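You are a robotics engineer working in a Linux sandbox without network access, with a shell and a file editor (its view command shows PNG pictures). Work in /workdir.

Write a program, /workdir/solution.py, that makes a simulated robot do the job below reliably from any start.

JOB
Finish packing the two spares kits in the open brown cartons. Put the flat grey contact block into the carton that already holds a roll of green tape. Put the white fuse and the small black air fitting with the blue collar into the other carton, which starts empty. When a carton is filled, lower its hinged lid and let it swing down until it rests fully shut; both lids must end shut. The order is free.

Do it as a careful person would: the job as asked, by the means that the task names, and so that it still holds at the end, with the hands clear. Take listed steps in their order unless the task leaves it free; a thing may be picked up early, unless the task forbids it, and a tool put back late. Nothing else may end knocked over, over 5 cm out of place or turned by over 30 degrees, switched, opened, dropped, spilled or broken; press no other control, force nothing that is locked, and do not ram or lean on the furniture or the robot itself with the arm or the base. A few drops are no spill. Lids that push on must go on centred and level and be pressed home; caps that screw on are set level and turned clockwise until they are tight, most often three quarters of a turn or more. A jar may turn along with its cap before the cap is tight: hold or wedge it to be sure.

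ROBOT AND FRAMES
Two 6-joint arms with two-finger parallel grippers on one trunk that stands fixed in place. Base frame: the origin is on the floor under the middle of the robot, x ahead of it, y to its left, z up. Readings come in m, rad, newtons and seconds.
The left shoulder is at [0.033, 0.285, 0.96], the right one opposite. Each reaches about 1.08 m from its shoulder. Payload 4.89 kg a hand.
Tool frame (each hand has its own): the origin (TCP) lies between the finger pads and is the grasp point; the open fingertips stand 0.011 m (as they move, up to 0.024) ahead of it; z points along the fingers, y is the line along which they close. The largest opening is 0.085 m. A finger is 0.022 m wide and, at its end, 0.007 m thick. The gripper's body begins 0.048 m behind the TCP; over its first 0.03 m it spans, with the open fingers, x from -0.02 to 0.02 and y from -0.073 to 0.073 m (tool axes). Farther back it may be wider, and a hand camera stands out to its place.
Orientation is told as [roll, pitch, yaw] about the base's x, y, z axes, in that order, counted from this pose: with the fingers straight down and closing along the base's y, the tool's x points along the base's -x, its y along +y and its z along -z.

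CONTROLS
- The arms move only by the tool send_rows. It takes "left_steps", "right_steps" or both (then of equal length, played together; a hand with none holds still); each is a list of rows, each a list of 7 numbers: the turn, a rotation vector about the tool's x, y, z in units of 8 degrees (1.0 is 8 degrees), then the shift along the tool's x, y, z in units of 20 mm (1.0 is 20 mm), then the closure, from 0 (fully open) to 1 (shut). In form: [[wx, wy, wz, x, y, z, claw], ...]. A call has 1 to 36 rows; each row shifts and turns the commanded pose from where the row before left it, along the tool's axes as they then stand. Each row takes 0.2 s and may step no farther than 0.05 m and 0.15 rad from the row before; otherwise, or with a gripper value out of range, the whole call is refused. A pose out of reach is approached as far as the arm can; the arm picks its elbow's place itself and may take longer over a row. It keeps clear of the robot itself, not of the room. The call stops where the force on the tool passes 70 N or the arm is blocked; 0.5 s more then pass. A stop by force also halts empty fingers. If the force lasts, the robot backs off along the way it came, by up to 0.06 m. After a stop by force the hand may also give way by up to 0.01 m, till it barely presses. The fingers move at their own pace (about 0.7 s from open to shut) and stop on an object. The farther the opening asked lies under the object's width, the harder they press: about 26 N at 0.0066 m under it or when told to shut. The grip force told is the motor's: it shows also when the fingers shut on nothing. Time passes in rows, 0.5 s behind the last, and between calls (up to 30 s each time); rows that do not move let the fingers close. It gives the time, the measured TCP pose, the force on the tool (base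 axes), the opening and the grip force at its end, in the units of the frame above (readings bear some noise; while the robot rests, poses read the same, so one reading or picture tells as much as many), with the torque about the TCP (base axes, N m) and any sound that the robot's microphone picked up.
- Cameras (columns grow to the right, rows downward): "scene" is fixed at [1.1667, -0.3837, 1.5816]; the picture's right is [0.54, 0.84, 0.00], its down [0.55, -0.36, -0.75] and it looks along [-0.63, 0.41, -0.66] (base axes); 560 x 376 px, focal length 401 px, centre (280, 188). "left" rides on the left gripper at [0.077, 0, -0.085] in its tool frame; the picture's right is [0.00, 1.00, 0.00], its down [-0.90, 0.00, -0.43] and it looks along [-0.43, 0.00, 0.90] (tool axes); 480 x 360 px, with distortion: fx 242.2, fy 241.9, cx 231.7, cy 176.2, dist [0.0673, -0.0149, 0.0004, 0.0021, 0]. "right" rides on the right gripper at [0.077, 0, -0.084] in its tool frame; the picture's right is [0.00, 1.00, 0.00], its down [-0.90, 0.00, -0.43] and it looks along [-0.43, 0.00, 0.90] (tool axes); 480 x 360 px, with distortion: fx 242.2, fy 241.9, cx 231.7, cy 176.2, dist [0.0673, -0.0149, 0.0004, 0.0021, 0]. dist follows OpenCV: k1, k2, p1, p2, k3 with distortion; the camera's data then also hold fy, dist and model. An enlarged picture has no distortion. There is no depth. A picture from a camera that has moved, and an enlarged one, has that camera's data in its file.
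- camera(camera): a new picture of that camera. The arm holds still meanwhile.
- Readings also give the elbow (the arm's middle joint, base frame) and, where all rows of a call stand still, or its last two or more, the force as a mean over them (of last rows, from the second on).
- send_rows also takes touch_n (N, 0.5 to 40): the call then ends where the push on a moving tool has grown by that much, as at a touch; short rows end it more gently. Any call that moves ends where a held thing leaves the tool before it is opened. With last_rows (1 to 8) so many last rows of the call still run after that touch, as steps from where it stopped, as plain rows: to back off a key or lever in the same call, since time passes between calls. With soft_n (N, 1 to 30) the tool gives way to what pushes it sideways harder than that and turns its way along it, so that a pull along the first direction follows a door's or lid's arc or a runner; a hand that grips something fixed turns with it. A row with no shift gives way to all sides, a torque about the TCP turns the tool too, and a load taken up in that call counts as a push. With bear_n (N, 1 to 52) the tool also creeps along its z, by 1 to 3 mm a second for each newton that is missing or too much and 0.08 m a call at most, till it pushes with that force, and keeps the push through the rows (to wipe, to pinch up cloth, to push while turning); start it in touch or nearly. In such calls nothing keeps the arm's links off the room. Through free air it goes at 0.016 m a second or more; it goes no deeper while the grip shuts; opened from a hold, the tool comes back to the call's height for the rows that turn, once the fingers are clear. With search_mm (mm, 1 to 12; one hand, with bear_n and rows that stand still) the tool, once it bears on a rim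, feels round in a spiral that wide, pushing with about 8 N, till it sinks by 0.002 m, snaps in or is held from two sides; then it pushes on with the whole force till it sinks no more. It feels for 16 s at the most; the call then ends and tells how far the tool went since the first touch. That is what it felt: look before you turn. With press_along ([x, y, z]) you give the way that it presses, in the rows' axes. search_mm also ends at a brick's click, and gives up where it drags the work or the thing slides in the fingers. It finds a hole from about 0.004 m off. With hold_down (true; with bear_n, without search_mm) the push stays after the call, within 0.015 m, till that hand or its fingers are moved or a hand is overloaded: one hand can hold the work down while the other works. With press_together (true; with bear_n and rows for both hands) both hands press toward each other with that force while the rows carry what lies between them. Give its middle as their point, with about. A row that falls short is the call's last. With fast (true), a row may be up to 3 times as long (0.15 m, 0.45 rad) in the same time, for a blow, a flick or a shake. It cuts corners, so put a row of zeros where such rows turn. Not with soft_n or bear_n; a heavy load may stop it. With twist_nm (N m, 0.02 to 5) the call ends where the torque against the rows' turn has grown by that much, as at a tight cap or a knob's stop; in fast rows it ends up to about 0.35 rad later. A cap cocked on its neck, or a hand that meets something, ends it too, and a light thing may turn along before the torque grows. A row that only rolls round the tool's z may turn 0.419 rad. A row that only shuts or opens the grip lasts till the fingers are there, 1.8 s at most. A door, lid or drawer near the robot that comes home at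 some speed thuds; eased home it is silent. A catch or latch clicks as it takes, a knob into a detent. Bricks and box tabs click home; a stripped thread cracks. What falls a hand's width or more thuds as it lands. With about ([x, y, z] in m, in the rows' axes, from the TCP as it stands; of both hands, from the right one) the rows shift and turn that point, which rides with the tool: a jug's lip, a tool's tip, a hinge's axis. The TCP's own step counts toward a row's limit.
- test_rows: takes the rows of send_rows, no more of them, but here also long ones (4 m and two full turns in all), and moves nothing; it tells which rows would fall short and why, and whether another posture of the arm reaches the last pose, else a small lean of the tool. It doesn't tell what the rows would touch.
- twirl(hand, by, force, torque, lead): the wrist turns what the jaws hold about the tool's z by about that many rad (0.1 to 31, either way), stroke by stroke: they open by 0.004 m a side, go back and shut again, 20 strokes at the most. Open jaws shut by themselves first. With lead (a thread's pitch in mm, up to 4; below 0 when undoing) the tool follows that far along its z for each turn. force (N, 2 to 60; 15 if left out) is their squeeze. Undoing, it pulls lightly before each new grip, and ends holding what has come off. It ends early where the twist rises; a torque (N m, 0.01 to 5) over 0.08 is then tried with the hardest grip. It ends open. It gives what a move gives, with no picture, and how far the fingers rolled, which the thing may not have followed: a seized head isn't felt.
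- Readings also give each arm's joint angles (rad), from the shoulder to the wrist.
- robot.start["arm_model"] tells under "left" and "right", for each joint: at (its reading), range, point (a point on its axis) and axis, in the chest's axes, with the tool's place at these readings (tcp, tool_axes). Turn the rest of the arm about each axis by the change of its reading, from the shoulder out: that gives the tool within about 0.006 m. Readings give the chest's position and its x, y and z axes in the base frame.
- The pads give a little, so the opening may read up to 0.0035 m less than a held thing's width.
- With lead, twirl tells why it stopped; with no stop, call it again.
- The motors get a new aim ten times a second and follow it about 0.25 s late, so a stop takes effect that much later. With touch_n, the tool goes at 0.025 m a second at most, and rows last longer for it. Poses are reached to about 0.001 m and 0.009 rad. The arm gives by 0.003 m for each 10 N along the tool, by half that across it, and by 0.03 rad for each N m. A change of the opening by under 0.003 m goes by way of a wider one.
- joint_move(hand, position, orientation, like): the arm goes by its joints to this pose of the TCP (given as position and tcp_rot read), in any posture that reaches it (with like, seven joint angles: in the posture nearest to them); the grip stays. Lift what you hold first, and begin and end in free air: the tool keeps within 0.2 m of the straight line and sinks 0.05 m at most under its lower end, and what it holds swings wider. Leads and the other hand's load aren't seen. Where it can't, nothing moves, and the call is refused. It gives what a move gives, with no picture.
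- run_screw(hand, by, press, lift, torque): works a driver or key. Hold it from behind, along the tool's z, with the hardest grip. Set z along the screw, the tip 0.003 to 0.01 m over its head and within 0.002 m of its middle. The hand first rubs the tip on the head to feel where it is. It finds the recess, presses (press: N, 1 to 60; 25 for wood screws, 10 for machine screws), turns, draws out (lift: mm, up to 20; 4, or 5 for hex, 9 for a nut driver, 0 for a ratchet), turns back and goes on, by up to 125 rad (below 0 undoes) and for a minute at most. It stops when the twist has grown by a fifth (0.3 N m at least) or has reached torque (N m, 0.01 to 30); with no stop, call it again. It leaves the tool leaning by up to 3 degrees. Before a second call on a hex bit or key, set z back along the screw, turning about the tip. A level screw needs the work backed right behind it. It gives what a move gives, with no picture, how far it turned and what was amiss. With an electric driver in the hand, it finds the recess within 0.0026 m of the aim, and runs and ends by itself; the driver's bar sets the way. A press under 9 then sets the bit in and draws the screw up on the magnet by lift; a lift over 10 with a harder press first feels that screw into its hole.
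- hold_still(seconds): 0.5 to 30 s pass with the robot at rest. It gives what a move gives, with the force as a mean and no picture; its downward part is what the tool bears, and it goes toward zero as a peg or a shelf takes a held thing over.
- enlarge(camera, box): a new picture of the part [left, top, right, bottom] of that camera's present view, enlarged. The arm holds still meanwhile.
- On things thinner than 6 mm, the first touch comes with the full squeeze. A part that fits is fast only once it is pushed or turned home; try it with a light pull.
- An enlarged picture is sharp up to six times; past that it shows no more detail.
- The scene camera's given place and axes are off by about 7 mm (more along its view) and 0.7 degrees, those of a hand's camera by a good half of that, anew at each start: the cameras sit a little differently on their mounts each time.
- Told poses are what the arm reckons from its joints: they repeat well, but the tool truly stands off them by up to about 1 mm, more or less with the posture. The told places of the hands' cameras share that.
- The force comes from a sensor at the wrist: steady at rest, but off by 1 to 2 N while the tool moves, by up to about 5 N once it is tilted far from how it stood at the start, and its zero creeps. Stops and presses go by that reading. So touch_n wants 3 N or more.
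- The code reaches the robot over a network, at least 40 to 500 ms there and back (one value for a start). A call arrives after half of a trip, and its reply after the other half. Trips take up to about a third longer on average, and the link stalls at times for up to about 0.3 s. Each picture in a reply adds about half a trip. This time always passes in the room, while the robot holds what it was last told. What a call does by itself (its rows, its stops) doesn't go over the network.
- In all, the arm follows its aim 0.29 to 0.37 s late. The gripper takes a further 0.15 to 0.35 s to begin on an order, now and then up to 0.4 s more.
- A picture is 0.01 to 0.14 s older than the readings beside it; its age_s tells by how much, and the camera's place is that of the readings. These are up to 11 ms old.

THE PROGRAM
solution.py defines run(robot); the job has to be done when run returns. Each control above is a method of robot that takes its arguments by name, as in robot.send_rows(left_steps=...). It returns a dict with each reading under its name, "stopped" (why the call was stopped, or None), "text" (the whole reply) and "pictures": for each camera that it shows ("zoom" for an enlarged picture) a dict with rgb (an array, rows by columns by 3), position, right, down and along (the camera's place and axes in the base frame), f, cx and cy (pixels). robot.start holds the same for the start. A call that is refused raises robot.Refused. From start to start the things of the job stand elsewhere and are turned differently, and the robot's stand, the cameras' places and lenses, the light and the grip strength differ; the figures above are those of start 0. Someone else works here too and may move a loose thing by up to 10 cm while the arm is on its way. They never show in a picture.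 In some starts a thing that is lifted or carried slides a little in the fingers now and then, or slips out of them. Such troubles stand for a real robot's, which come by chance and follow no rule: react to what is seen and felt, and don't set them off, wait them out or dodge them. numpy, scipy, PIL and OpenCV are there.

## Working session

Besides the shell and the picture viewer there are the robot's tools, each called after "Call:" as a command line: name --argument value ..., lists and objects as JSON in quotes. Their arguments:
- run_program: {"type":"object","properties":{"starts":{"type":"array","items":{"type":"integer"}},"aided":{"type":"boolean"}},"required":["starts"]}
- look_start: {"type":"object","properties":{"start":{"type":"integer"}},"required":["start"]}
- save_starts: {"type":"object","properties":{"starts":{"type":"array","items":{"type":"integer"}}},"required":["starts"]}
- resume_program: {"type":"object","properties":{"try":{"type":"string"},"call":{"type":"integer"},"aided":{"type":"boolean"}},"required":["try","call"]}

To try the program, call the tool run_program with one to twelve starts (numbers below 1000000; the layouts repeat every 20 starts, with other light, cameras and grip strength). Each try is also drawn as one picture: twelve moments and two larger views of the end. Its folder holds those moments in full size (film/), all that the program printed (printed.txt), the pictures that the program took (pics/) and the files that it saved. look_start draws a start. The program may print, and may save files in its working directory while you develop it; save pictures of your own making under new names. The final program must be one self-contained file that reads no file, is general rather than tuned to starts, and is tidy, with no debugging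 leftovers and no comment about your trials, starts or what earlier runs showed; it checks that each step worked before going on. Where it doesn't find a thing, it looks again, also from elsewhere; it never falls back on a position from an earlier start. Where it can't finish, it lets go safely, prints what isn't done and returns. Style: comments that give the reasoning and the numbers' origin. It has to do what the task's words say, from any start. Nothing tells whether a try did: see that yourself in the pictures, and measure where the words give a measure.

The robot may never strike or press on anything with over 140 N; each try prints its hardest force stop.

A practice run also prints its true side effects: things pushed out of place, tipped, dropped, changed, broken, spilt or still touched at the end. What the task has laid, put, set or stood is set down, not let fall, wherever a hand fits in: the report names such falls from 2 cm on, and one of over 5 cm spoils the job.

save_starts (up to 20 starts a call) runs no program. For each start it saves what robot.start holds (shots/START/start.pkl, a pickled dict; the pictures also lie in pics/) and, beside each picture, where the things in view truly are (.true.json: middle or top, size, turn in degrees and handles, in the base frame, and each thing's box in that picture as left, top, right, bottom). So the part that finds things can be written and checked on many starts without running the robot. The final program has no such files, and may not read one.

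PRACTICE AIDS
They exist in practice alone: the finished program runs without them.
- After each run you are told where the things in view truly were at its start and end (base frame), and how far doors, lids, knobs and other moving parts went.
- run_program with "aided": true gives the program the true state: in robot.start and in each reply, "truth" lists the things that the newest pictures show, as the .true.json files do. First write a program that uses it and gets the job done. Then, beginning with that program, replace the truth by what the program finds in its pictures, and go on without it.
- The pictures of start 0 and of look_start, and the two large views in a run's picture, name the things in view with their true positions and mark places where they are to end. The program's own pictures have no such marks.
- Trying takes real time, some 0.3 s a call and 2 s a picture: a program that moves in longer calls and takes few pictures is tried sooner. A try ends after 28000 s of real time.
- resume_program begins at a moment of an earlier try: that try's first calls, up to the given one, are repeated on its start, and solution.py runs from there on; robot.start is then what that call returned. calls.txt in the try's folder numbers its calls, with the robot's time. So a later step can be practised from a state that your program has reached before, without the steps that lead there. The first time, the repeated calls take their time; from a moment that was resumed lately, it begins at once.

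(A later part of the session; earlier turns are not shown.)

```bash
cd /workdir; cat dev/c_parts.py
```

```text
# ---------------------------------------------------------------- finding the parts

class Patch:
    """A view redrawn from straight above at one height: 1 mm a pixel, rows along u, columns along v."""

    def __init__(self, view, centre, yaw, reach):
        steps = np.arange(-round(reach * 1000), round(reach * 1000) + 1) / 1000
        u, v = turn("z", yaw).T[:2]
        self.view = view
        self.points = centre + steps[:, None, None] * u + steps[None, :, None] * v
        self.pixels = view.project(self.points).astype(np.float32)
        self.rgb = pick_up(view.rgb, self.pixels)
        self.seen = ndimage.minimum_filter(pick_up(view.hidden, self.pixels, 1.0) < 0.01, 5)

    def bare(self):
        return (pick_up(self.view.bare, self.pixels) > 0.5) & self.seen

    def beside_card(self):
        """Mask of what is seen and not at a carton's foot: only that counts as a part's surroundings."""
        return self.seen & ~ndimage.maximum_filter(colour_masks(self.rgb)["brown"], 7)

    def slopes(self, full):
        """Change of shade per mm along u and v, as a share of a full edge's: no edge counts more."""
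        # The blue channel sets the grey and white parts off best.
        shade = np.log(cv2.GaussianBlur(self.rgb[..., 2], (0, 0), 0.7) + 0.05)
        return np.clip(np.array(np.gradient(shade)) / full, -1, 1) * self.seen

    def plain(self, darkest, brightest=np.inf):
        """Mask of what is colourless and of a brightness between two limits."""
        return colourless(self.rgb) & (self.rgb[..., 1] > darkest) & (self.rgb[..., 1] < brightest) & self.seen


def mean_at(image, u, v, length, width):
    """For every pixel, the mean over a rectangle whose middle lies (u, v) pixels from it."""
    return np.roll(cv2.blur(image.astype(np.float32), (width, length)), (-u, -v), axis=(0, 1))


def bare_share(patch, length, width):
    """For every pixel, how much of a 4 mm frame around a rectangle is bare bench, of what is seen of it."""
    def in_frame(mask):
        return (mean_at(mask, 0, 0, length + 8, width + 8) * (length + 8) * (width + 8)
                - mean_at(mask, 0, 0, length, width) * length * width)
    return in_frame(patch.bare() & patch.beside_card) / (in_frame(patch.beside_card) + 10)


def block_score(patch, close):
    """A grey top of 66 x 52 mm with a straight edge on all four sides."""
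    along, across = patch.slopes(0.05)
    edges = ([np.abs(mean_at(along, u, 0, 1, 45)) for u in (-33, 33)]
             + [np.abs(mean_at(across, 0, v, 59, 1)) for v in (-26, 26)])
    edges = [0.2 * edge + 0.8 * ndimage.maximum_filter(edge, 3) for edge in edges]  # 1 mm of play
    grey = mean_at(patch.plain(0.1 if close else 0.25, 0.85), 0, 0, 61, 47)
    score = (np.min(edges, axis=0) + np.mean(edges, axis=0)) / 2 * grey ** 3
    # At the bench's edge or against a machine, half of the frame is still bare.
    return score if close else score * np.interp(bare_share(patch, 91, 75), [0.2, 0.5], [0, 1])


def fuse_score(patch, close):
    """Two chrome caps, 41 mm apart and streaked along the axis, with a smooth white body between them."""
    along, across = np.abs(patch.slopes(0.1))
    streaks = [mean_at(across, u, v, 11, 7) for u in (-20, 20) for v in (-4, 4)]
    rims = [mean_at(along, u, 0, 17, 9) for u in (-20, 20)]  # a long edge has streaks, but none of these
    caps = np.minimum((np.min(streaks, axis=0) + np.mean(streaks, axis=0)) / 2, 2.5 * np.min(rims, axis=0))
    busy = np.hypot(along, across)
    outside = busy * patch.beside_card
    around = [mean_at(outside, u, 0, 5, 15) for u in (-39, 39)] + [mean_at(outside, 0, v, 45, 5) for v in (-15, 15)]
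    unrest = (np.sort(around, axis=0)[-2] + mean_at(busy, 0, 0, 15, 5)) / 2  # one side may lie near something
    # A screw head and a nearby edge can pass for the caps, but lack the body's sides (0.25 and more).
    sides = np.interp(mean_at(across * patch.beside_card, 0, 0, 19, 23), [0.1, 0.24], [0, 1])
    score = (caps - unrest) / (caps + 0.15) * sides * mean_at(patch.plain(0.3 if close else 0.7), 0, 0, 21, 7)
    return score if close else score * np.interp(bare_share(patch, 63, 29), [0.4, 0.7], [0, 1])


def match_shape(view, name, foot, reach, yaws, close=False):
    """The best match of the block or the fuse within reach of a place, and its score (1 at best).

    In a close view the hand takes up to 60 % of the light, and the bench is too shaded to be told.
    """
    score, height = (block_score, BLOCK_BODY[2]) if name == BLOCK else (fuse_score, SIZES[FUSE][2] / 2)
    rim = 50  # pixels that the rectangles need around a middle
    peaks = []
    for yaw in yaws:
        patch = Patch(view, foot + UP * height, yaw, reach + rim / 1000)
        scores = score(patch, close)[rim:-rim, rim:-rim]
        peaks.append([scores.max(), *patch.points[rim:-rim, rim:-rim].reshape(-1, 3)[scores.argmax()], yaw])
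    peaks = np.array(peaks)
    best = peaks[peaks[:, 0].argmax()]
    # The score has a flat top, so the turns that match nearly as well are averaged.
    like = np.linalg.norm(peaks[:, 1:4] - best[1:4], axis=1) < 0.006
    weights = np.maximum(peaks[:, 0] - best[0] + 0.1, 0) * like
    yaw = best[4] + np.average(wrap(peaks[:, 4] - best[4], np.pi), weights=weights)
    return best[0], Part(name, np.average(peaks[:, 1:4], axis=0, weights=weights) - UP * height, wrap(yaw, np.pi))


def find_collar(view, near, reach, close=False):
    """The collar-sized blue spot nearest to a point, as a point at that height for each square mm; or None."""
    patch = Patch(view, near, 0.0, reach + 0.035)
    blue = colour_masks(patch.rgb)["blue"]
    labels, _ = ndimage.label(ndimage.binary_fill_holes(ndimage.binary_closing(blue, iterations=2)))
    cut_off = ndimage.binary_dilation(~patch.rgb.any(axis=2), iterations=4, border_value=1)  # by the picture's edge
    on_bench = np.ones(labels.shape) if close else bare_share(patch, 45, 45)
    spots = []
    for label, box in enumerate(ndimage.find_objects(labels), 1):
        spot = labels[box] == label
        # The collar is 15 mm across: 180 square mm face on, 30 edge on. Push buttons have 380 and more.
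        if (18 < spot.sum() < 340 and 9 < max(spot.shape) < 30 and patch.seen[box][spot].any()
                and not cut_off[box][spot].any() and on_bench[box][spot].mean() > 0.3):
            spots.append(patch.points[box][spot])
    return min(spots, key=lambda spot: np.linalg.norm(spot.mean(axis=0) - near), default=None)


def find_fitting(view, foot, reach):
    """The fitting nearest to a place, standing or lying, or None."""
    _, width, height = SIZES[FITTING]
    spot = find_collar(view, foot + UP * height, reach)
    if spot is None:
        return None
    collar = spot.mean(axis=0)
    standing = Part(FITTING, collar - UP * height, 0.0, upright=True)
    # Were it lying, the collar would be lower on the same ray. Then either little of the collar's
    # face would show, or the black body and brass base would show outside a standing one's outline.
    ray = (collar - view.origin) / (collar - view.origin)[2]
    patch = Patch(view, collar + ray * (width / 2 - height), 0.0, 0.026)
    labels, _ = ndimage.label(ndimage.binary_closing(patch.seen & ~patch.plain(0.25), iterations=2))
    shape = patch.points[(labels > 0) & (labels == labels[23:30, 23:30].max())]  # the one at the patch's middle
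    sight_lines = shape[:, None] + ray * np.linspace(-width / 2, height - width / 2, 9)[:, None]
    if len(spot) > 125 and np.sum(standing.box().distance(sight_lines).min(axis=1) > 0.002) < 60:
        return standing
    if not 120 < len(shape) < 700:  # 400 square mm, of which a wall may hide half
        return None
    toward = collar + ray * (LYING_COLLAR[2] - height) - shape.mean(axis=0)
    return Part(FITTING, shape.mean(axis=0) - UP * width / 2, np.arctan2(toward[1], toward[0]))


def find_part(view, name, foot, reach):
    """A part within reach of a place, in a view from above, or None."""
    if name == FITTING:
        return find_fitting(view, foot, reach)
    _, rough = match_shape(view, name, foot, reach, deg(np.arange(0, 180, 7.5)))
    score, part = match_shape(view, name, rough.foot, 0.005, rough.yaw + deg(np.arange(-12, 13, 2)))
    # In full view either part scores 0.5 and more; a grey housing's corner passes for the block with about 0.4.
    return part if score > (0.46 if name == BLOCK else 0.4) else None


def shift_from(view, part):
    """How far a part lies from where it was, in a view from close by; None if it is gone or turned."""
    if part.name == FITTING:
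        spot = find_collar(view, part.collar(), 0.015, close=True)
        return None if spot is None else spot.mean(axis=0) - part.collar()
    score, now = match_shape(view, part.name, part.foot, 0.015, part.yaw + deg(np.arange(-15, 16, 3)), close=True)
    return now.foot - part.foot if score > 0.25 and abs(wrap(now.yaw - part.yaw, np.pi)) < deg(9) else None


def find_tape(view, carton):
    """The middle of the top of the green roll in an open carton, or None."""
    patch = Patch(view.only_into(carton), carton.point(UP * (FLOOR + TAPE[2] / 2)), carton.yaw, CARTON[1] / 2)
    roll = ndimage.binary_fill_holes(ndimage.binary_opening(colour_masks(patch.rgb)["green"] & patch.seen))
    if roll.sum() < 500:  # of its 3000 square mm
        return None
    return patch.points[roll].mean(axis=0) + UP * TAPE[2] / 2


def find_packed(view, carton, name):
    """A part in an open carton, by its colour alone, so that it may lie in any way; or None."""
    height = SIZES[name][2]
    patch = Patch(view.only_into(carton), carton.point(UP * (FLOOR + height)), carton.yaw, 0.11)
    mask = colour_masks(patch.rgb)["blue"] & patch.seen if name == FITTING else patch.plain(0.25)
    # The label and the bench may show past the rim, but only as thin strips.
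    labels, count = ndimage.label(ndimage.binary_opening(mask, iterations=1 if name == FITTING else 3))
    if count == 0:
        return None
    spot = labels == 1 + np.bincount(labels.ravel())[1:].argmax()
    if spot.sum() < {BLOCK: 800, FUSE: 150, FITTING: 20}[name]:  # square mm: what shows at the least
        return None
    return Part(name, patch.points[spot].mean(axis=0) - UP * height, carton.yaw, upright=name == FITTING)


class Clutter:
    """Whatever is not bare bench around a part. One picture tells no heights, so anything on
    the line of sight to such a pixel may be solid."""

    def __init__(self, view, part, cartons):
        own = replace(part.box(), size=part.box().size + 0.012)  # with its shadow
        patch = Patch(view.without(carton_solids(*cartons), grow=14), part.foot, 0.0, 0.16)
        bare = patch.bare() | (pick_up(view.cover([own.corners()], grow=3), patch.pixels) > 0)
        things = ndimage.binary_opening(patch.seen & ~bare, iterations=3)
        # Room to set something down ends where the view does: the bench may end there too.
        self.room = ndimage.distance_transform_edt(ndimage.binary_erosion(patch.seen & ~things)) / 1000
        labels, _ = ndimage.label(things)
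        # What is no larger than the block is one of the low parts; the rest may be the control panel.
        large = things & (np.bincount(labels.ravel())[labels] > 6000)
        self.gaps = [(ndimage.distance_transform_edt(~mask) - ndimage.distance_transform_edt(mask)) / 1000
                     if mask.any() else np.ones(mask.shape) for mask in (things, large)]
        self.points, self.eye = patch.points, view.origin

    def distance(self, points, tall):
        """Distance of points from all things taken as 25 mm high, or from the large ones taken as 80 mm."""
        corner = self.points[0, 0]
        height = points[..., 2] - corner[2]
        scale = np.maximum(1 - height / (self.eye[2] - corner[2]), 0.1)
        behind = self.eye[:2] + (points[..., :2] - self.eye[:2]) / scale[..., None]
        gap = ndimage.map_coordinates(self.gaps[tall], np.moveaxis((behind - corner[:2]) * 1000, -1, 0),
                                      order=0, cval=1.0)
        return np.maximum(gap * scale, height - (0.080 if tall else 0.025))
```

```bash
cd /workdir; cat dev/b_vision.py
```

```text
# ---------------------------------------------------------------- pictures

class View:
    """A picture with its camera. Colours are scaled so that the lit bench reads (1, 1, 1)."""

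    def __init__(self, picture):
        self.origin = np.array(picture["position"], float)
        self.axes = np.array([picture["right"], picture["down"], picture["along"]], float)
        self.focal = np.array([picture["f"], picture.get("fy", picture["f"])])
        self.centre = np.array([picture["cx"], picture["cy"]]) - 0.5  # as an array index
        self.dist = picture.get("dist")
        rgb = np.asarray(picture["rgb"], np.float32)
        self.shape = rgb.shape[:2]
        # The white bench is the brightest large thing in view; clipped pixels tell no colour.
        usable = rgb[rgb.max(axis=2) < 253]
        level = usable.min(axis=1)
        self.rgb = rgb / np.median(usable[level >= np.percentile(level, 88)], axis=0)
        self.hidden = np.zeros(self.shape, bool)  # pixels to be left out

    def project(self, points):
        seen = (np.asarray(points) - self.origin) @ self.axes.T
        flat = seen[..., :2] / np.maximum(seen[..., 2:], 0.01)
        if self.dist is not None:
            k1, k2, p1, p2, k3 = self.dist
            x, y = np.moveaxis(np.clip(flat, -1.2, 1.2), -1, 0)  # the series fails beyond the picture
            r2 = x * x + y * y
            radial = r2 * (k1 + r2 * (k2 + r2 * k3))
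            flat = flat + np.stack([x * radial + 2 * p1 * x * y + p2 * (r2 + 2 * x * x),
                                    y * radial + 2 * p2 * x * y + p1 * (r2 + 2 * y * y)], axis=-1)
        return flat * self.focal + self.centre

    def on_level(self, pixel, height):
        """Where the ray of a pixel meets a level plane, with the distortion left out."""
        ray = np.append((pixel - self.centre) / self.focal, 1.0) @ self.axes
        return self.origin + ray * (height - self.origin[2]) / min(ray[2], -1e-3)

    def cover(self, solids, grow=0):
        """Mask of the pixels that convex solids, given by their corners, cover."""
        mask = np.zeros(self.shape, np.uint8)
        for corners in solids:
            pixels = np.clip(self.project(corners), -4000, 4000).round().astype(np.int32)
            cv2.fillConvexPoly(mask, cv2.convexHull(pixels), 1)
        if grow:
            mask = cv2.dilate(mask, np.ones((2 * grow + 1,) * 2, np.uint8))
        return mask > 0

    def bare(self):
        """Mask of the bare bench: the largest pale smooth region, and any other that is half as large."""
        shade = cv2.medianBlur(cv2.GaussianBlur(np.log(self.rgb[..., 2] + 0.05), (0, 0), 1.0), 5)  # without scratches
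        smooth = (np.hypot(*np.gradient(shade)) < 0.02) & colourless(self.rgb) & (self.rgb[..., 1] > 0.5)
        labels, _ = ndimage.label(ndimage.binary_opening(smooth, iterations=3))
        areas = np.bincount(labels.ravel(), weights=((labels > 0) & (self.rgb[..., 1] > 0.8)).ravel())
        return areas[labels] > areas.max() / 2

    def without(self, solids, grow=0):
        """The same view with what the solids cover left out."""
        view = copy.copy(self)
        view.hidden = self.hidden | self.cover(solids, grow)
        return view

    def only_into(self, carton):
        """The same view with all but a carton's mouth left out."""
        view = copy.copy(self)
        mouth = Box(carton.point(UP * CARTON[2]), turn("z", carton.yaw), CARTON * [1, 1, 0])
        view.hidden = self.hidden | ~self.cover([mouth.corners()])
        return view


def pick_up(image, pixels, outside=0.0):
    """The image's values at a 2-D array of pixel places."""
    return cv2.remap(image.astype(np.float32, copy=False), pixels.astype(np.float32), None,
                     cv2.INTER_LINEAR, borderValue=(outside,) * 3)


def colourless(rgb):
    return np.ptp(rgb, axis=-1) < 0.24 * rgb[..., 1]  # the block has 0.1, tape and card over 0.35


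def colour_masks(rgb):
    """Card, tape and collar by their channel ratios, which shade leaves alone.

    As log(r/g), log(g/b): card is about (0.35, 0.5), tape (-0.5, 0.45), the collar (-0.6, -0.6).
    """
    r, g, b = np.moveaxis(np.log(rgb + 0.02), -1, 0)
    return {"brown": (r - g > 0.17) & (r - g < 0.75) & (g - b > 0.2) & (rgb[..., 0] > 0.12),
            "green": (g - r > 0.2) & (g - b > 0.2) & (rgb[..., 1] > 0.12),
            "blue": (b - r > 0.35) & (b - g > 0.15) & (rgb[..., 2] > 0.2)}


def fit_outline(view, signal, solids, values, spread, reaches):
    """Move a model until its outline lies where the signal falls off.

    solids(values) gives the corners of the model's boxes; spread is how far each value may be
    off; reaches are the search lengths in pixels, one round each. Returns the values and the
    share of the outline in view that lies on an edge.
    """
    values, spread = np.array(values, float), np.array(spread, float)
    signal = cv2.GaussianBlur(signal.astype(np.float32), (0, 0), 0.8)
    along = np.linspace(0.08, 0.92, 14)[:, None]
    share = 0.0
    for reach in reaches:
        boxes = np.array(solids(values))
        hulls = [cv2.convexHull(view.project(box).astype(np.float32), returnPoints=False)[:, 0] for box in boxes]
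        which, first, second = np.array([(k, a, b) for k, hull in enumerate(hulls)
                                         for a, b in zip(hull, np.roll(hull, -1))]).T

        def outline(boxes):
            return view.project(boxes[which, first][:, None] * (1 - along) + boxes[which, second][:, None] * along)

        pixels = outline(boxes)
        tangent = np.gradient(pixels, axis=1).reshape(-1, 2)
        length = np.linalg.norm(tangent, axis=1, keepdims=True)
        normal = tangent[:, ::-1] * [1, -1] / np.maximum(length, 1e-6)
        pixels = pixels.reshape(-1, 2)
        steps = np.arange(-reach - 1, reach + 1.1, 0.5)
        across = pixels[:, None] + steps[:, None] * normal[:, None]
        inner = pick_up(view.cover(boxes), (pixels + 3 * normal)[None])[0] > 0.5
        usable = ~inner & (length[:, 0] > 0.4) & (pick_up(view.hidden, across, 1.0).max(axis=1) < 0.5)
        fall = -np.gradient(pick_up(signal, across), 0.5, axis=1)
        # Of two like edges the nearer one counts; the middle of its slope gives the place.
        peak = np.argmax(fall * (1 - 0.4 * (steps / steps[-1]) ** 2), axis=1)
        top = fall[np.arange(len(fall)), peak]
        slope = np.maximum(fall - top[:, None] / 2, 0) * (np.abs(steps - steps[peak][:, None]) < 2.1)
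        offset = slope @ steps / (slope.sum(axis=1) + 1e-9)
        found = usable & (top > 0.04)
        if found.sum() < 10:  # from close by, only a shorter search may fit into the picture
            share = 0.0
            continue
        gain = np.stack([((outline(np.array(solids(values + change))).reshape(-1, 2) - pixels) * normal).sum(axis=1)
                         for change in np.diag(spread / 100)], axis=1)[found] * 100
        move = np.zeros(len(values))
        for width in np.geomspace(reach, max(0.7, reach / 5), 6):  # strays count less and less
            weight = 1 / (1 + ((offset[found] - gain @ move) / width) ** 2) ** 2
            move = np.linalg.solve((gain.T * weight) @ gain + np.eye(len(values)), (gain.T * weight) @ offset[found])
        values += move * spread
        share = np.sum(np.abs(offset[found] - gain @ move) < 1.5) / usable.sum()
    return values, share


def camera_offset(view, tcp, axes, opening):
    """How far the hand camera sits off its told place (tool frame), by where it sees the fingertips."""
    # The last 20 mm of a pad: 22 mm wide, 6.5 mm thick, with 4 mm off the tip's two corners.
    pad = np.array([[side * x, opening / 2 + y, tip_ahead(opening) - z] for side in (-1, 1)
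                    for y in (0, 0.0065) for x, z in ((0.011, 0.020), (0.011, 0.004), (0.007, 0))])

    def tips(offset):
        return [tcp + (pad * [1, side, 1] - offset) @ axes.T for side in (-1, 1)]
    dark = -np.clip(view.rgb.mean(axis=2), 0.3, 1.0)  # the pads' own shades lie under 0.3
    return fit_outline(view, dark, tips, [0, 0, 0], [0.003] * 3, (14, 10, 6, 3, 3))


def carton_solids(*cartons):
    return [box.corners() for carton in cartons for box in (carton.body(), carton.lid_box())]


def without_cartons(view, cartons):
    """The same view with the cartons left out, but for their lowest 2 cm, which a part may lie in front of."""
    lowest = cartons[0].foot[2] + 0.02
    return view.without([np.maximum(corners, [-np.inf, -np.inf, lowest]) for corners in carton_solids(*cartons)], grow=1)


def rough_cartons(view, bench):
    """Open cartons among the brown patches of a view, to about 1 cm; the best match first."""
    brown = cv2.morphologyEx(colour_masks(cv2.blur(view.rgb, (3, 3)))["brown"].astype(np.uint8),
                             cv2.MORPH_CLOSE, np.ones((5, 5), np.uint8))
    labels, count = ndimage.label(ndimage.binary_fill_holes(brown))  # labels and contents are holes
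    found = []
    for label in range(1, count + 1):
        patch = (labels == label) & ~view.hidden
        if patch.sum() < 600:
            continue
        middle = view.on_level(np.array(ndimage.center_of_mass(patch))[::-1], bench + CARTON[2])
        if not 0.25 < middle[0] < 1.1 or abs(middle[1]) > 0.8:  # out of both arms' reach
            continue

        def as_carton(values):
            return Carton(np.array([values[0], values[1], bench]), values[2], values[3])

        def overlap(values):
            model = view.cover(carton_solids(as_carton(values))) & ~view.hidden
            return np.count_nonzero(model & patch) / np.count_nonzero(model | patch)

        # An open lid leans back a little and draws the patch's middle some 4 cm toward the hinge.
        seeds = [np.array([middle[0] + 0.04 * np.sin(yaw), middle[1] - 0.04 * np.cos(yaw), yaw, deg(110)])
                 for yaw in deg(np.arange(0, 360, 30))]
        climbs = [climb(overlap, seed, [0.02, 0.02, 0.15, 0.1], 2) for seed in seeds]
        score, values = climb(overlap, max(climbs, key=lambda c: c[0])[1], [0.005, 0.005, 0.04, 0.04], 2)
        if score > 0.7:
            found.append((score, as_carton(values)))
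    return [carton for _, carton in sorted(found, key=lambda f: -f[0])]


def climb(score, values, steps, rounds):
    """Step each value up or down while the score rises; halve the steps each round."""
    best = score(values)
    for shrink in 0.5 ** np.arange(rounds):
        moves = np.vstack([np.diag(steps), -np.diag(steps)]) * shrink
        for _ in range(8):
            before = best
            for move in moves:
                reached = score(values + move)
                if reached > best:
                    best, values = reached, values + move
            if best == before:
                break
    return best, values


def fit_carton(view, guess, reaches=(24, 18, 12, 8, 5, 3, 3)):
    """The carton near a guess, to about 1 mm, and the share of its outline that matches."""
    def as_carton(values):
        return Carton(values[:3], values[3], values[4])
    # Red less blue is zero on all greys, lit or shaded, and 0.2 to 0.45 on card.
    warmth = np.clip(view.rgb[..., 0] - view.rgb[..., 2], 0, 0.35) * 2
    values, share = fit_outline(view, warmth, lambda values: carton_solids(as_carton(values)),
                                [*guess.foot, guess.yaw, guess.lid], [0.01, 0.01, 0.004, 0.05, 0.05], reaches)
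    return as_carton(values), share


def card_overlap(view, carton):
    """How well the card in a view and a carton's outline cover each other, from 0 to 1."""
    card = ndimage.binary_fill_holes(colour_masks(cv2.blur(view.rgb, (3, 3)))["brown"] | view.hidden) & ~view.hidden
    model = view.cover(carton_solids(carton)) & ~view.hidden
    labels, _ = ndimage.label(card)
    card = np.isin(labels, labels[model & card])  # other brown things do not count
    return np.count_nonzero(model & card) / max(np.count_nonzero(model | card), 1)


def stands_at(view, carton):
    """Whether a view from just above a carton shows it where it is thought to be."""
    now, share = fit_carton(view, carton, (10, 7, 5, 3, 3))  # a longer search strays onto the walls' inner edges
    # With only two or three of its edges in view, the fit may be 1 cm off.
    return share > 0.6 and np.linalg.norm((now.foot - carton.foot)[:2]) < 0.011


def refit_lid(view, carton):
    """As fit_carton, for a carton whose lid may by now stand at any angle."""
    guess = max((replace(carton, lid=lid) for lid in deg(np.arange(0, 150, 10))),
                key=lambda guess: card_overlap(view, guess))
    return fit_carton(view, guess)
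```

```bash
cd /workdir; cat dev/d_hand.py dev/e_plan.py
```

```text
# ---------------------------------------------------------------- the hands

# A pose is [x, y, z, yaw, lean, tilt] of the TCP. With all angles zero the fingers point down and
# close along y. Lean swings the wrist toward the hand's camera, tilt toward one of the fingers.

def tool_axes(poses):
    yaw, lean, tilt = np.moveaxis(np.asarray(poses)[..., 3:], -1, 0)
    return Rotation.from_euler("yxz", np.stack([-lean, tilt, yaw], axis=-1)).as_matrix() @ np.diag([-1, 1, -1])


def moved(pose, shift):
    return pose + np.append(shift, [0, 0, 0])


def pose_with(point, at, yaw, lean, tilt=0.0):
    """The pose that puts a point of the tool frame at a place."""
    pose = np.array([*at, yaw, lean, tilt])
    return moved(pose, -tool_axes(pose) @ point)


def in_steps(way, step):
    """The poses along a way, at most a step and 0.12 rad apart (a row may turn 0.15)."""
    poses = [way[0]]
    for start, end in zip(way, way[1:]):
        count = max(np.linalg.norm((end - start)[:3]) / step, np.linalg.norm((end - start)[3:]) / 0.12)
        poses.extend(np.linspace(start, end, max(int(np.ceil(count)), 1) + 1)[1:])
    return np.array(poses)


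def hand_points(opening):
    """Points at most 6 mm apart on the edges of fingers, cable box and camera (tool frame)."""
    lines = [finger_outline(opening) * [x, y, 1] for x in (-1, 1) for y in (-1, 1)]
    for y in (-1, 1):
        lines.append(finger_outline(opening)[0] * np.array([[-1, y, 1], [1, y, 1]]))
        lines.append(np.array([[-0.056, 0.018, -0.086], [-0.056, 0.018, -0.124]]) * [1, y, 1])
        lines.append(np.array([[0.040, 0.005, -0.115], [0.070, 0.014, -0.097], [0.090, 0.014, -0.083],
                               [0.102, 0.014, -0.107]]) * [1, y, 1])
    return np.vstack([np.linspace(a, b, int(np.linalg.norm(b - a) / 0.006) + 2)
                      for line in lines for a, b in zip(line, line[1:])])


class Setback(Exception):
    """A step did not work; the message says what was seen or felt."""


class Hand:
    def __init__(self, robot, name):
        self.robot, self.name = robot, name
        self.side = 1 if name == "left" else -1
        self.base = np.array(robot.start["chest position"]) + [0.06, self.side * 0.42, 0]  # on the first joint's axis
        self.closure = 0.0
        self.least_opening = 0.0  # under this, what it holds is gone
        self.lens_offset, self.lens_share = np.zeros(3), 0.25
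        self.read(robot.start)
        self.calibrate(robot.start["pictures"][name])

    def read(self, reply):
        pitch, tilt, yaw = Rotation.from_euler("xyz", reply[f"{self.name}_tcp_rot"]).as_euler("yxz")
        self.pose = np.array([*reply[f"{self.name}_position"], yaw, -pitch, tilt])
        self.opening = reply[f"{self.name}_gripper_width"]

    def send(self, rows, **options):
        try:
            reply = self.robot.send_rows(**{f"{self.name}_steps": rows}, **options)
        except self.robot.Refused as refusal:
            raise Setback(f"a move was refused ({refusal})") from refusal
        self.read(reply)
        return reply["stopped"]

    def move(self, way, step=0.04, touch=None):
        """Go through the poses, a step to a row. With touch (N), stop at a contact and return True."""
        poses = in_steps([self.pose, *way], step)[1:]
        while len(poses):
            stretch = np.vstack([self.pose, poses[:36]])  # as many rows as a call takes
            axes = tool_axes(stretch)
            turns = Rotation.from_matrix(axes[:-1].transpose(0, 2, 1) @ axes[1:]).as_rotvec()
            shifts = np.einsum("nij,ni->nj", axes[:-1], np.diff(stretch[:, :3], axis=0))
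            rows = np.column_stack([turns / deg(8), shifts / 0.02, np.full(len(turns), self.closure)])
            stopped = self.send(rows.tolist(), **({"touch_n": touch} if touch else {}))
            if self.least_opening and self.opening < self.least_opening:
                self.least_opening = 0.0
                raise Setback("it slipped out of the fingers")
            if stopped and "left the tool" in stopped:  # this stop can come a call after the opening has told
                rest = poses[np.linalg.norm(poses - self.pose, axis=1).argmin():]
                return self.move(rest, step, touch)
            if stopped and touch and "as was asked" in stopped:
                return True
            if stopped:
                raise Setback(f"the {self.name} arm {stopped}")
            if np.linalg.norm((self.pose - stretch[-1])[:3]) > 0.008:
                raise Setback(f"the {self.name} arm fell short")
            poses = poses[36:]
        return False

    def feel_down(self, pose, beyond=0.012):
        """Sink to the first contact, which is expected at a pose; returns how far above it that was."""
        # A stop acts 0.3 s late, so the last stretch goes in rows of 1.5 mm: about 7 N more at the most.
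        if not (self.move([moved(pose, UP * 0.006)], step=0.004, touch=4)
                or self.move([moved(pose, -UP * beyond)], step=0.0015, touch=3)):
            raise Setback("the hand met nothing where it should have")
        return self.pose[2] - pose[2]

    def open_to(self, opening):
        self.least_opening = 0.0
        self.closure = float(np.clip(1 - opening / MAX_OPENING, 0, 1))
        self.send([[0, 0, 0, 0, 0, 0, self.closure]])

    def calibrate(self, picture):
        """Keep the camera offset from the picture that shows the fingertips most clearly."""
        offset, share = camera_offset(View(picture), self.pose[:3], tool_axes(self.pose), self.opening)
        if share > self.lens_share and np.linalg.norm(offset) < 0.015:
            self.lens_offset, self.lens_share = offset, share

    def view(self, picture):
        view, axes = View(picture), tool_axes(self.pose)
        view.origin = view.origin + axes @ self.lens_offset
        outline = finger_outline(self.opening)
        root = outline[3] * [1, 0, 1] + [0, self.opening / 2, 0]
        pieces = (np.vstack([outline[:4], root]), np.vstack([outline[3:], root, [0.02, 0, -0.07]]))
        return view.without([self.pose[:3] + (np.vstack([piece, piece * [-1, 1, 1]]) * [1, y, 1]) @ axes.T
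                             for piece in pieces for y in (-1, 1)], grow=3)

    def picture(self):
        return self.robot.camera(camera=self.name)["pictures"][self.name]

    def enlarged_view(self):
        """The middle of the picture above the fingertips, in which a far point on the tool's axis lies."""
        return self.view(self.robot.enlarge(camera=self.name, box=[92, 20, 372, 230])["pictures"]["zoom"])

    def wrist(self, poses):
        """Balls that fill the wrist (middles, radii) and the reach to spare, for an array of poses.

        The lengths are the arm model's: the wrist's last two axes cross 0.242 m behind the TCP and
        0.134 m beside the arm's plane; 0.1 m from there a link of 0.127 m runs out to the forearm.
        Upper arm and forearm are 0.817 m together.
        """
        along = tool_axes(poses)[:, :, 2]
        crossing = poses[:, :3] - 0.242 * along
        out = crossing - self.base
        swing = np.arctan2(out[:, 1], out[:, 0]) + self.side * np.arcsin(
            np.minimum(0.134 / np.hypot(out[:, 0], out[:, 1]), 1))
        ahead = np.column_stack([np.cos(swing), np.sin(swing), np.zeros(len(poses))])
        normal = np.cross(UP, ahead)
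        link = np.cross(along, normal)
        bend = crossing - 0.1 * link / np.linalg.norm(link, axis=1, keepdims=True)
        stretch = np.hypot(((bend - self.base) * ahead).sum(axis=1), (bend - self.base)[:, 2])
        middles = [crossing + back * along for back in (0.12, 0.08, 0.04, 0)] + [(crossing + bend) / 2]
        middles += [bend + self.side * out * normal for out in (0, 0.04, 0.08, 0.127)]
        return np.stack(middles, axis=1), np.array([0.042] * 3 + [0.05] * 5 + [0.065]), 0.817 - stretch


# ---------------------------------------------------------------- planning

CARRY = 0.095         # the lift: a carton's wall and 2 cm for a part that sags in the fingers
MAX_YAW = deg(125)    # the last joint has 175 degrees either way, and the arm's swing takes up to 50
LEANS = deg(np.arange(-20, 41, 5))
SIDES = deg([0, 60, -60, 115, -115])  # yaws that take the hand's camera round a place
RISKY = 8.0           # more than any plan costs that keeps clear of all that is seen
FORK = 0.060          # the opening for shutting a lid: its edge goes between the fingers with room to spare
LID_RADIUS = 0.145    # the finger bears 2 cm inside the lid's free edge


@dataclass
class Plan:
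    hand: Hand
    part: Part
    width: float      # of the part between the pads
    opening: float    # on the way down to it
    pick: np.ndarray
    place: np.ndarray
    final: bool       # into the carton, not to a free spot on the bench
    cost: float
    look: bool = True  # check by sight on the way that the part and the carton have not been moved

    def carry_way(self):
        level = max(self.pick[2], self.place[2] - TAPE[2], self.place[2] - 0.02) + CARRY
        return [moved(pose, UP * (level - pose[2])) for pose in (self.pick, self.place)]


def in_base(poses, points):
    return poses[:, None, :3] + points @ tool_axes(poses).transpose(0, 2, 1)


def room_gap(hand, poses, points, cartons):
    """For each pose, the least gap between hand or wrist and the cartons, or the reach to spare."""
    places = in_base(poses, points)
    middles, radii, spare = hand.wrist(poses)
    gaps = [spare[:, None] - 0.005]
    for carton in cartons:
        gaps += [carton.wall_distance(places), carton.lid_box().distance(places),
                 carton.body().distance(middles) - radii, carton.lid_box().distance(middles) - radii]
    return np.hstack(gaps).min(axis=1)


def crowding(gaps):
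    """The cost of a gap: none from 15 mm on, 1 at 4 mm, which sight and arm may be off; no less will do."""
    return np.where(gaps < 0.004, np.inf, (np.maximum(0.015 - gaps, 0) / 0.011) ** 2)


def brushing(gaps):
    """As crowding, for low things: the hand feels its way down, so it may touch them as a last resort."""
    return np.minimum(crowding(gaps), RISKY + 1000 * np.abs(gaps - 0.004))


def clutter_cost(clutter, poses, points):
    places = in_base(poses, points)
    # The seen outlines include some 3 mm of shadow. Whether a thing is tall is a guess, so that costs little.
    return (brushing(clutter.distance(places, tall=False).min(axis=1) + 0.003)
            + np.clip(1 - clutter.distance(places, tall=True).min(axis=1) / 0.01, 0, 2))


def out_of_sight(poses, part, cartons):
    """For each pose, whether a carton hides some of a part from the hand's camera."""
    sight_lines = np.linspace(part.box().corners(), in_base(poses, LENS[None]), 20)
    return np.min([carton.body().distance(sight_lines) for carton in cartons], axis=(0, 1, 3)) < -0.002


def times_failed(poses, failed):
    """For each pose, how many of the failed ones lie within 2 cm and 20 degrees of yaw."""
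    apart = poses[:, None] - np.reshape(failed, (-1, 6))
    return np.sum((np.linalg.norm(apart[..., :2], axis=-1) < 0.02) & (np.abs(apart[..., 3]) < deg(20)), axis=1)


def grip_poses(spots, width, aside):
    """For rows [x, y, z, yaw] and every lean: the poses that hold a part standing there, with the
    fingertips' lower corners 1 mm above its foot and their middle that far aside, along the pads.
    Also gives the row that each pose came from."""
    rows = np.repeat(np.arange(len(spots)), len(LEANS))
    poses = np.column_stack([spots[rows], np.tile(LEANS, len(spots)), np.zeros(len(rows))])
    along = tool_axes(poses)[:, :, 2]
    # A leaning pad bears with its lower half, so the tips go a little past the part's middle.
    poses[:, :3] += 0.008 * along * [1, 1, 0] - tip_ahead(width) * along
    poses[:, :2] += aside * np.column_stack([np.cos(poses[:, 3]), np.sin(poses[:, 3])])
    poses[:, 2] += 0.001 + 0.011 * np.abs(np.sin(poses[:, 4]))
    usable = np.abs(poses[:, 3]) <= MAX_YAW
    return poses[usable], rows[usable]


def plan_move(hand, part, spots, final, cartons, boxes, clutter, failed):
    """The roomiest way for a hand to move a part to one of the spots [x, y, z, yaw, cost], or None.

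    Upright in a carton, the wrist would strike the open lid. So the hand mostly has to lean, and it
    takes the part with that same lean, so that the part is level when it is set down.
    """
    # Held off its middle or askew, a part can swing down and catch on a wall: that only serves to fetch it out.
    asides, skews = ([0.0], [0.0]) if final else ([0.0, -0.005, 0.005, -0.01, 0.01], deg([0, -15, 15]))
    half_turns = np.pi * np.array([-1, 0, 1])
    options = []
    # Across its middle is the surest grip; beside a wall, only end to end may be left.
    for aside, twist in itertools.product(asides, [0.0] if part.upright else [0.0, np.pi / 2]):
        if any(plan.cost < 0.8 for plan in options):
            break
        width = part.box().size[0 if twist else 1]
        yaws = (deg(np.arange(-120, 121, 15)) if part.upright
                else np.add.outer(wrap(part.yaw - twist, np.pi) + half_turns, skews).ravel())
        picks, _ = grip_poses(np.array([[*part.foot, yaw] for yaw in yaws]), width, aside)
        askew = 0.0 if part.upright else np.abs(wrap(picks[:, 3] + twist - part.yaw, np.pi))
        turned = np.array([[*spot[:3], wrap(spot[3] - twist, np.pi) + half, spot[4]]
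                           for spot in spots for half in half_turns])
        places, rows = grip_poses(turned[:, :4], width, aside)
        points = hand_points(width + 0.010)
        place_costs = (turned[rows, 4] + crowding(room_gap(hand, places, points, cartons))
                       + sum(brushing(box.distance(in_base(places, points)).min(axis=1)) for box in boxes)
                       + times_failed(places, failed))
        doubts = (0.5 * twist + 100 * abs(aside) + 5 * askew + 0.3 * np.abs(picks[:, 4])
                  + 0.5 * out_of_sight(picks, part, cartons) + times_failed(picks, failed))
        for play, opening_cost in ((0.024, 0.0), (0.012, 0.4)):
            opening = min(width + play, MAX_OPENING)
            points = np.vstack([hand_points(opening), hand_points(width)])  # no wall between finger and part
            pick_costs = (doubts + opening_cost + crowding(room_gap(hand, picks, points, cartons))
                          + clutter_cost(clutter, picks, points))
            tipping = np.abs(picks[:, None, 4] - places[:, 4])
            costs = (pick_costs[:, None] + place_costs + 0.1 * np.abs(picks[:, None, 3] - places[:, 3])
                     + np.where(tipping < deg(11), 4 * tipping, np.inf))
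            options += [Plan(hand, part, width, opening, pick, places[row.argmin()], final, row.min())
                        for pick, row in zip(picks, costs) if np.isfinite(row.min())]
    for plan in sorted(options, key=lambda plan: plan.cost):
        way = in_steps([plan.pick, *plan.carry_way(), plan.place], 0.015)
        if room_gap(hand, way, hand_points(plan.width), cartons).min() >= 0.004:
            return plan
    return None


def lid_pose(carton, angle, lean, radius=LID_RADIUS, off=0.002):
    """The pose with the inner edge of the hinge-side fingertip `off` behind the back of a lid at an angle.

    The fingers lie along the lid while it leans back, and point down from there on.
    """
    yaw = wrap(carton.yaw, np.pi)
    side = np.sign(np.cos(carton.yaw - yaw))
    return pose_with([0, side * FORK / 2, tip_ahead(FORK)],
                     carton.point(HINGE) + carton.lid_axes(angle) @ [0, -radius, off],
                     yaw, lean, side * min(0, np.pi / 2 - angle))
```

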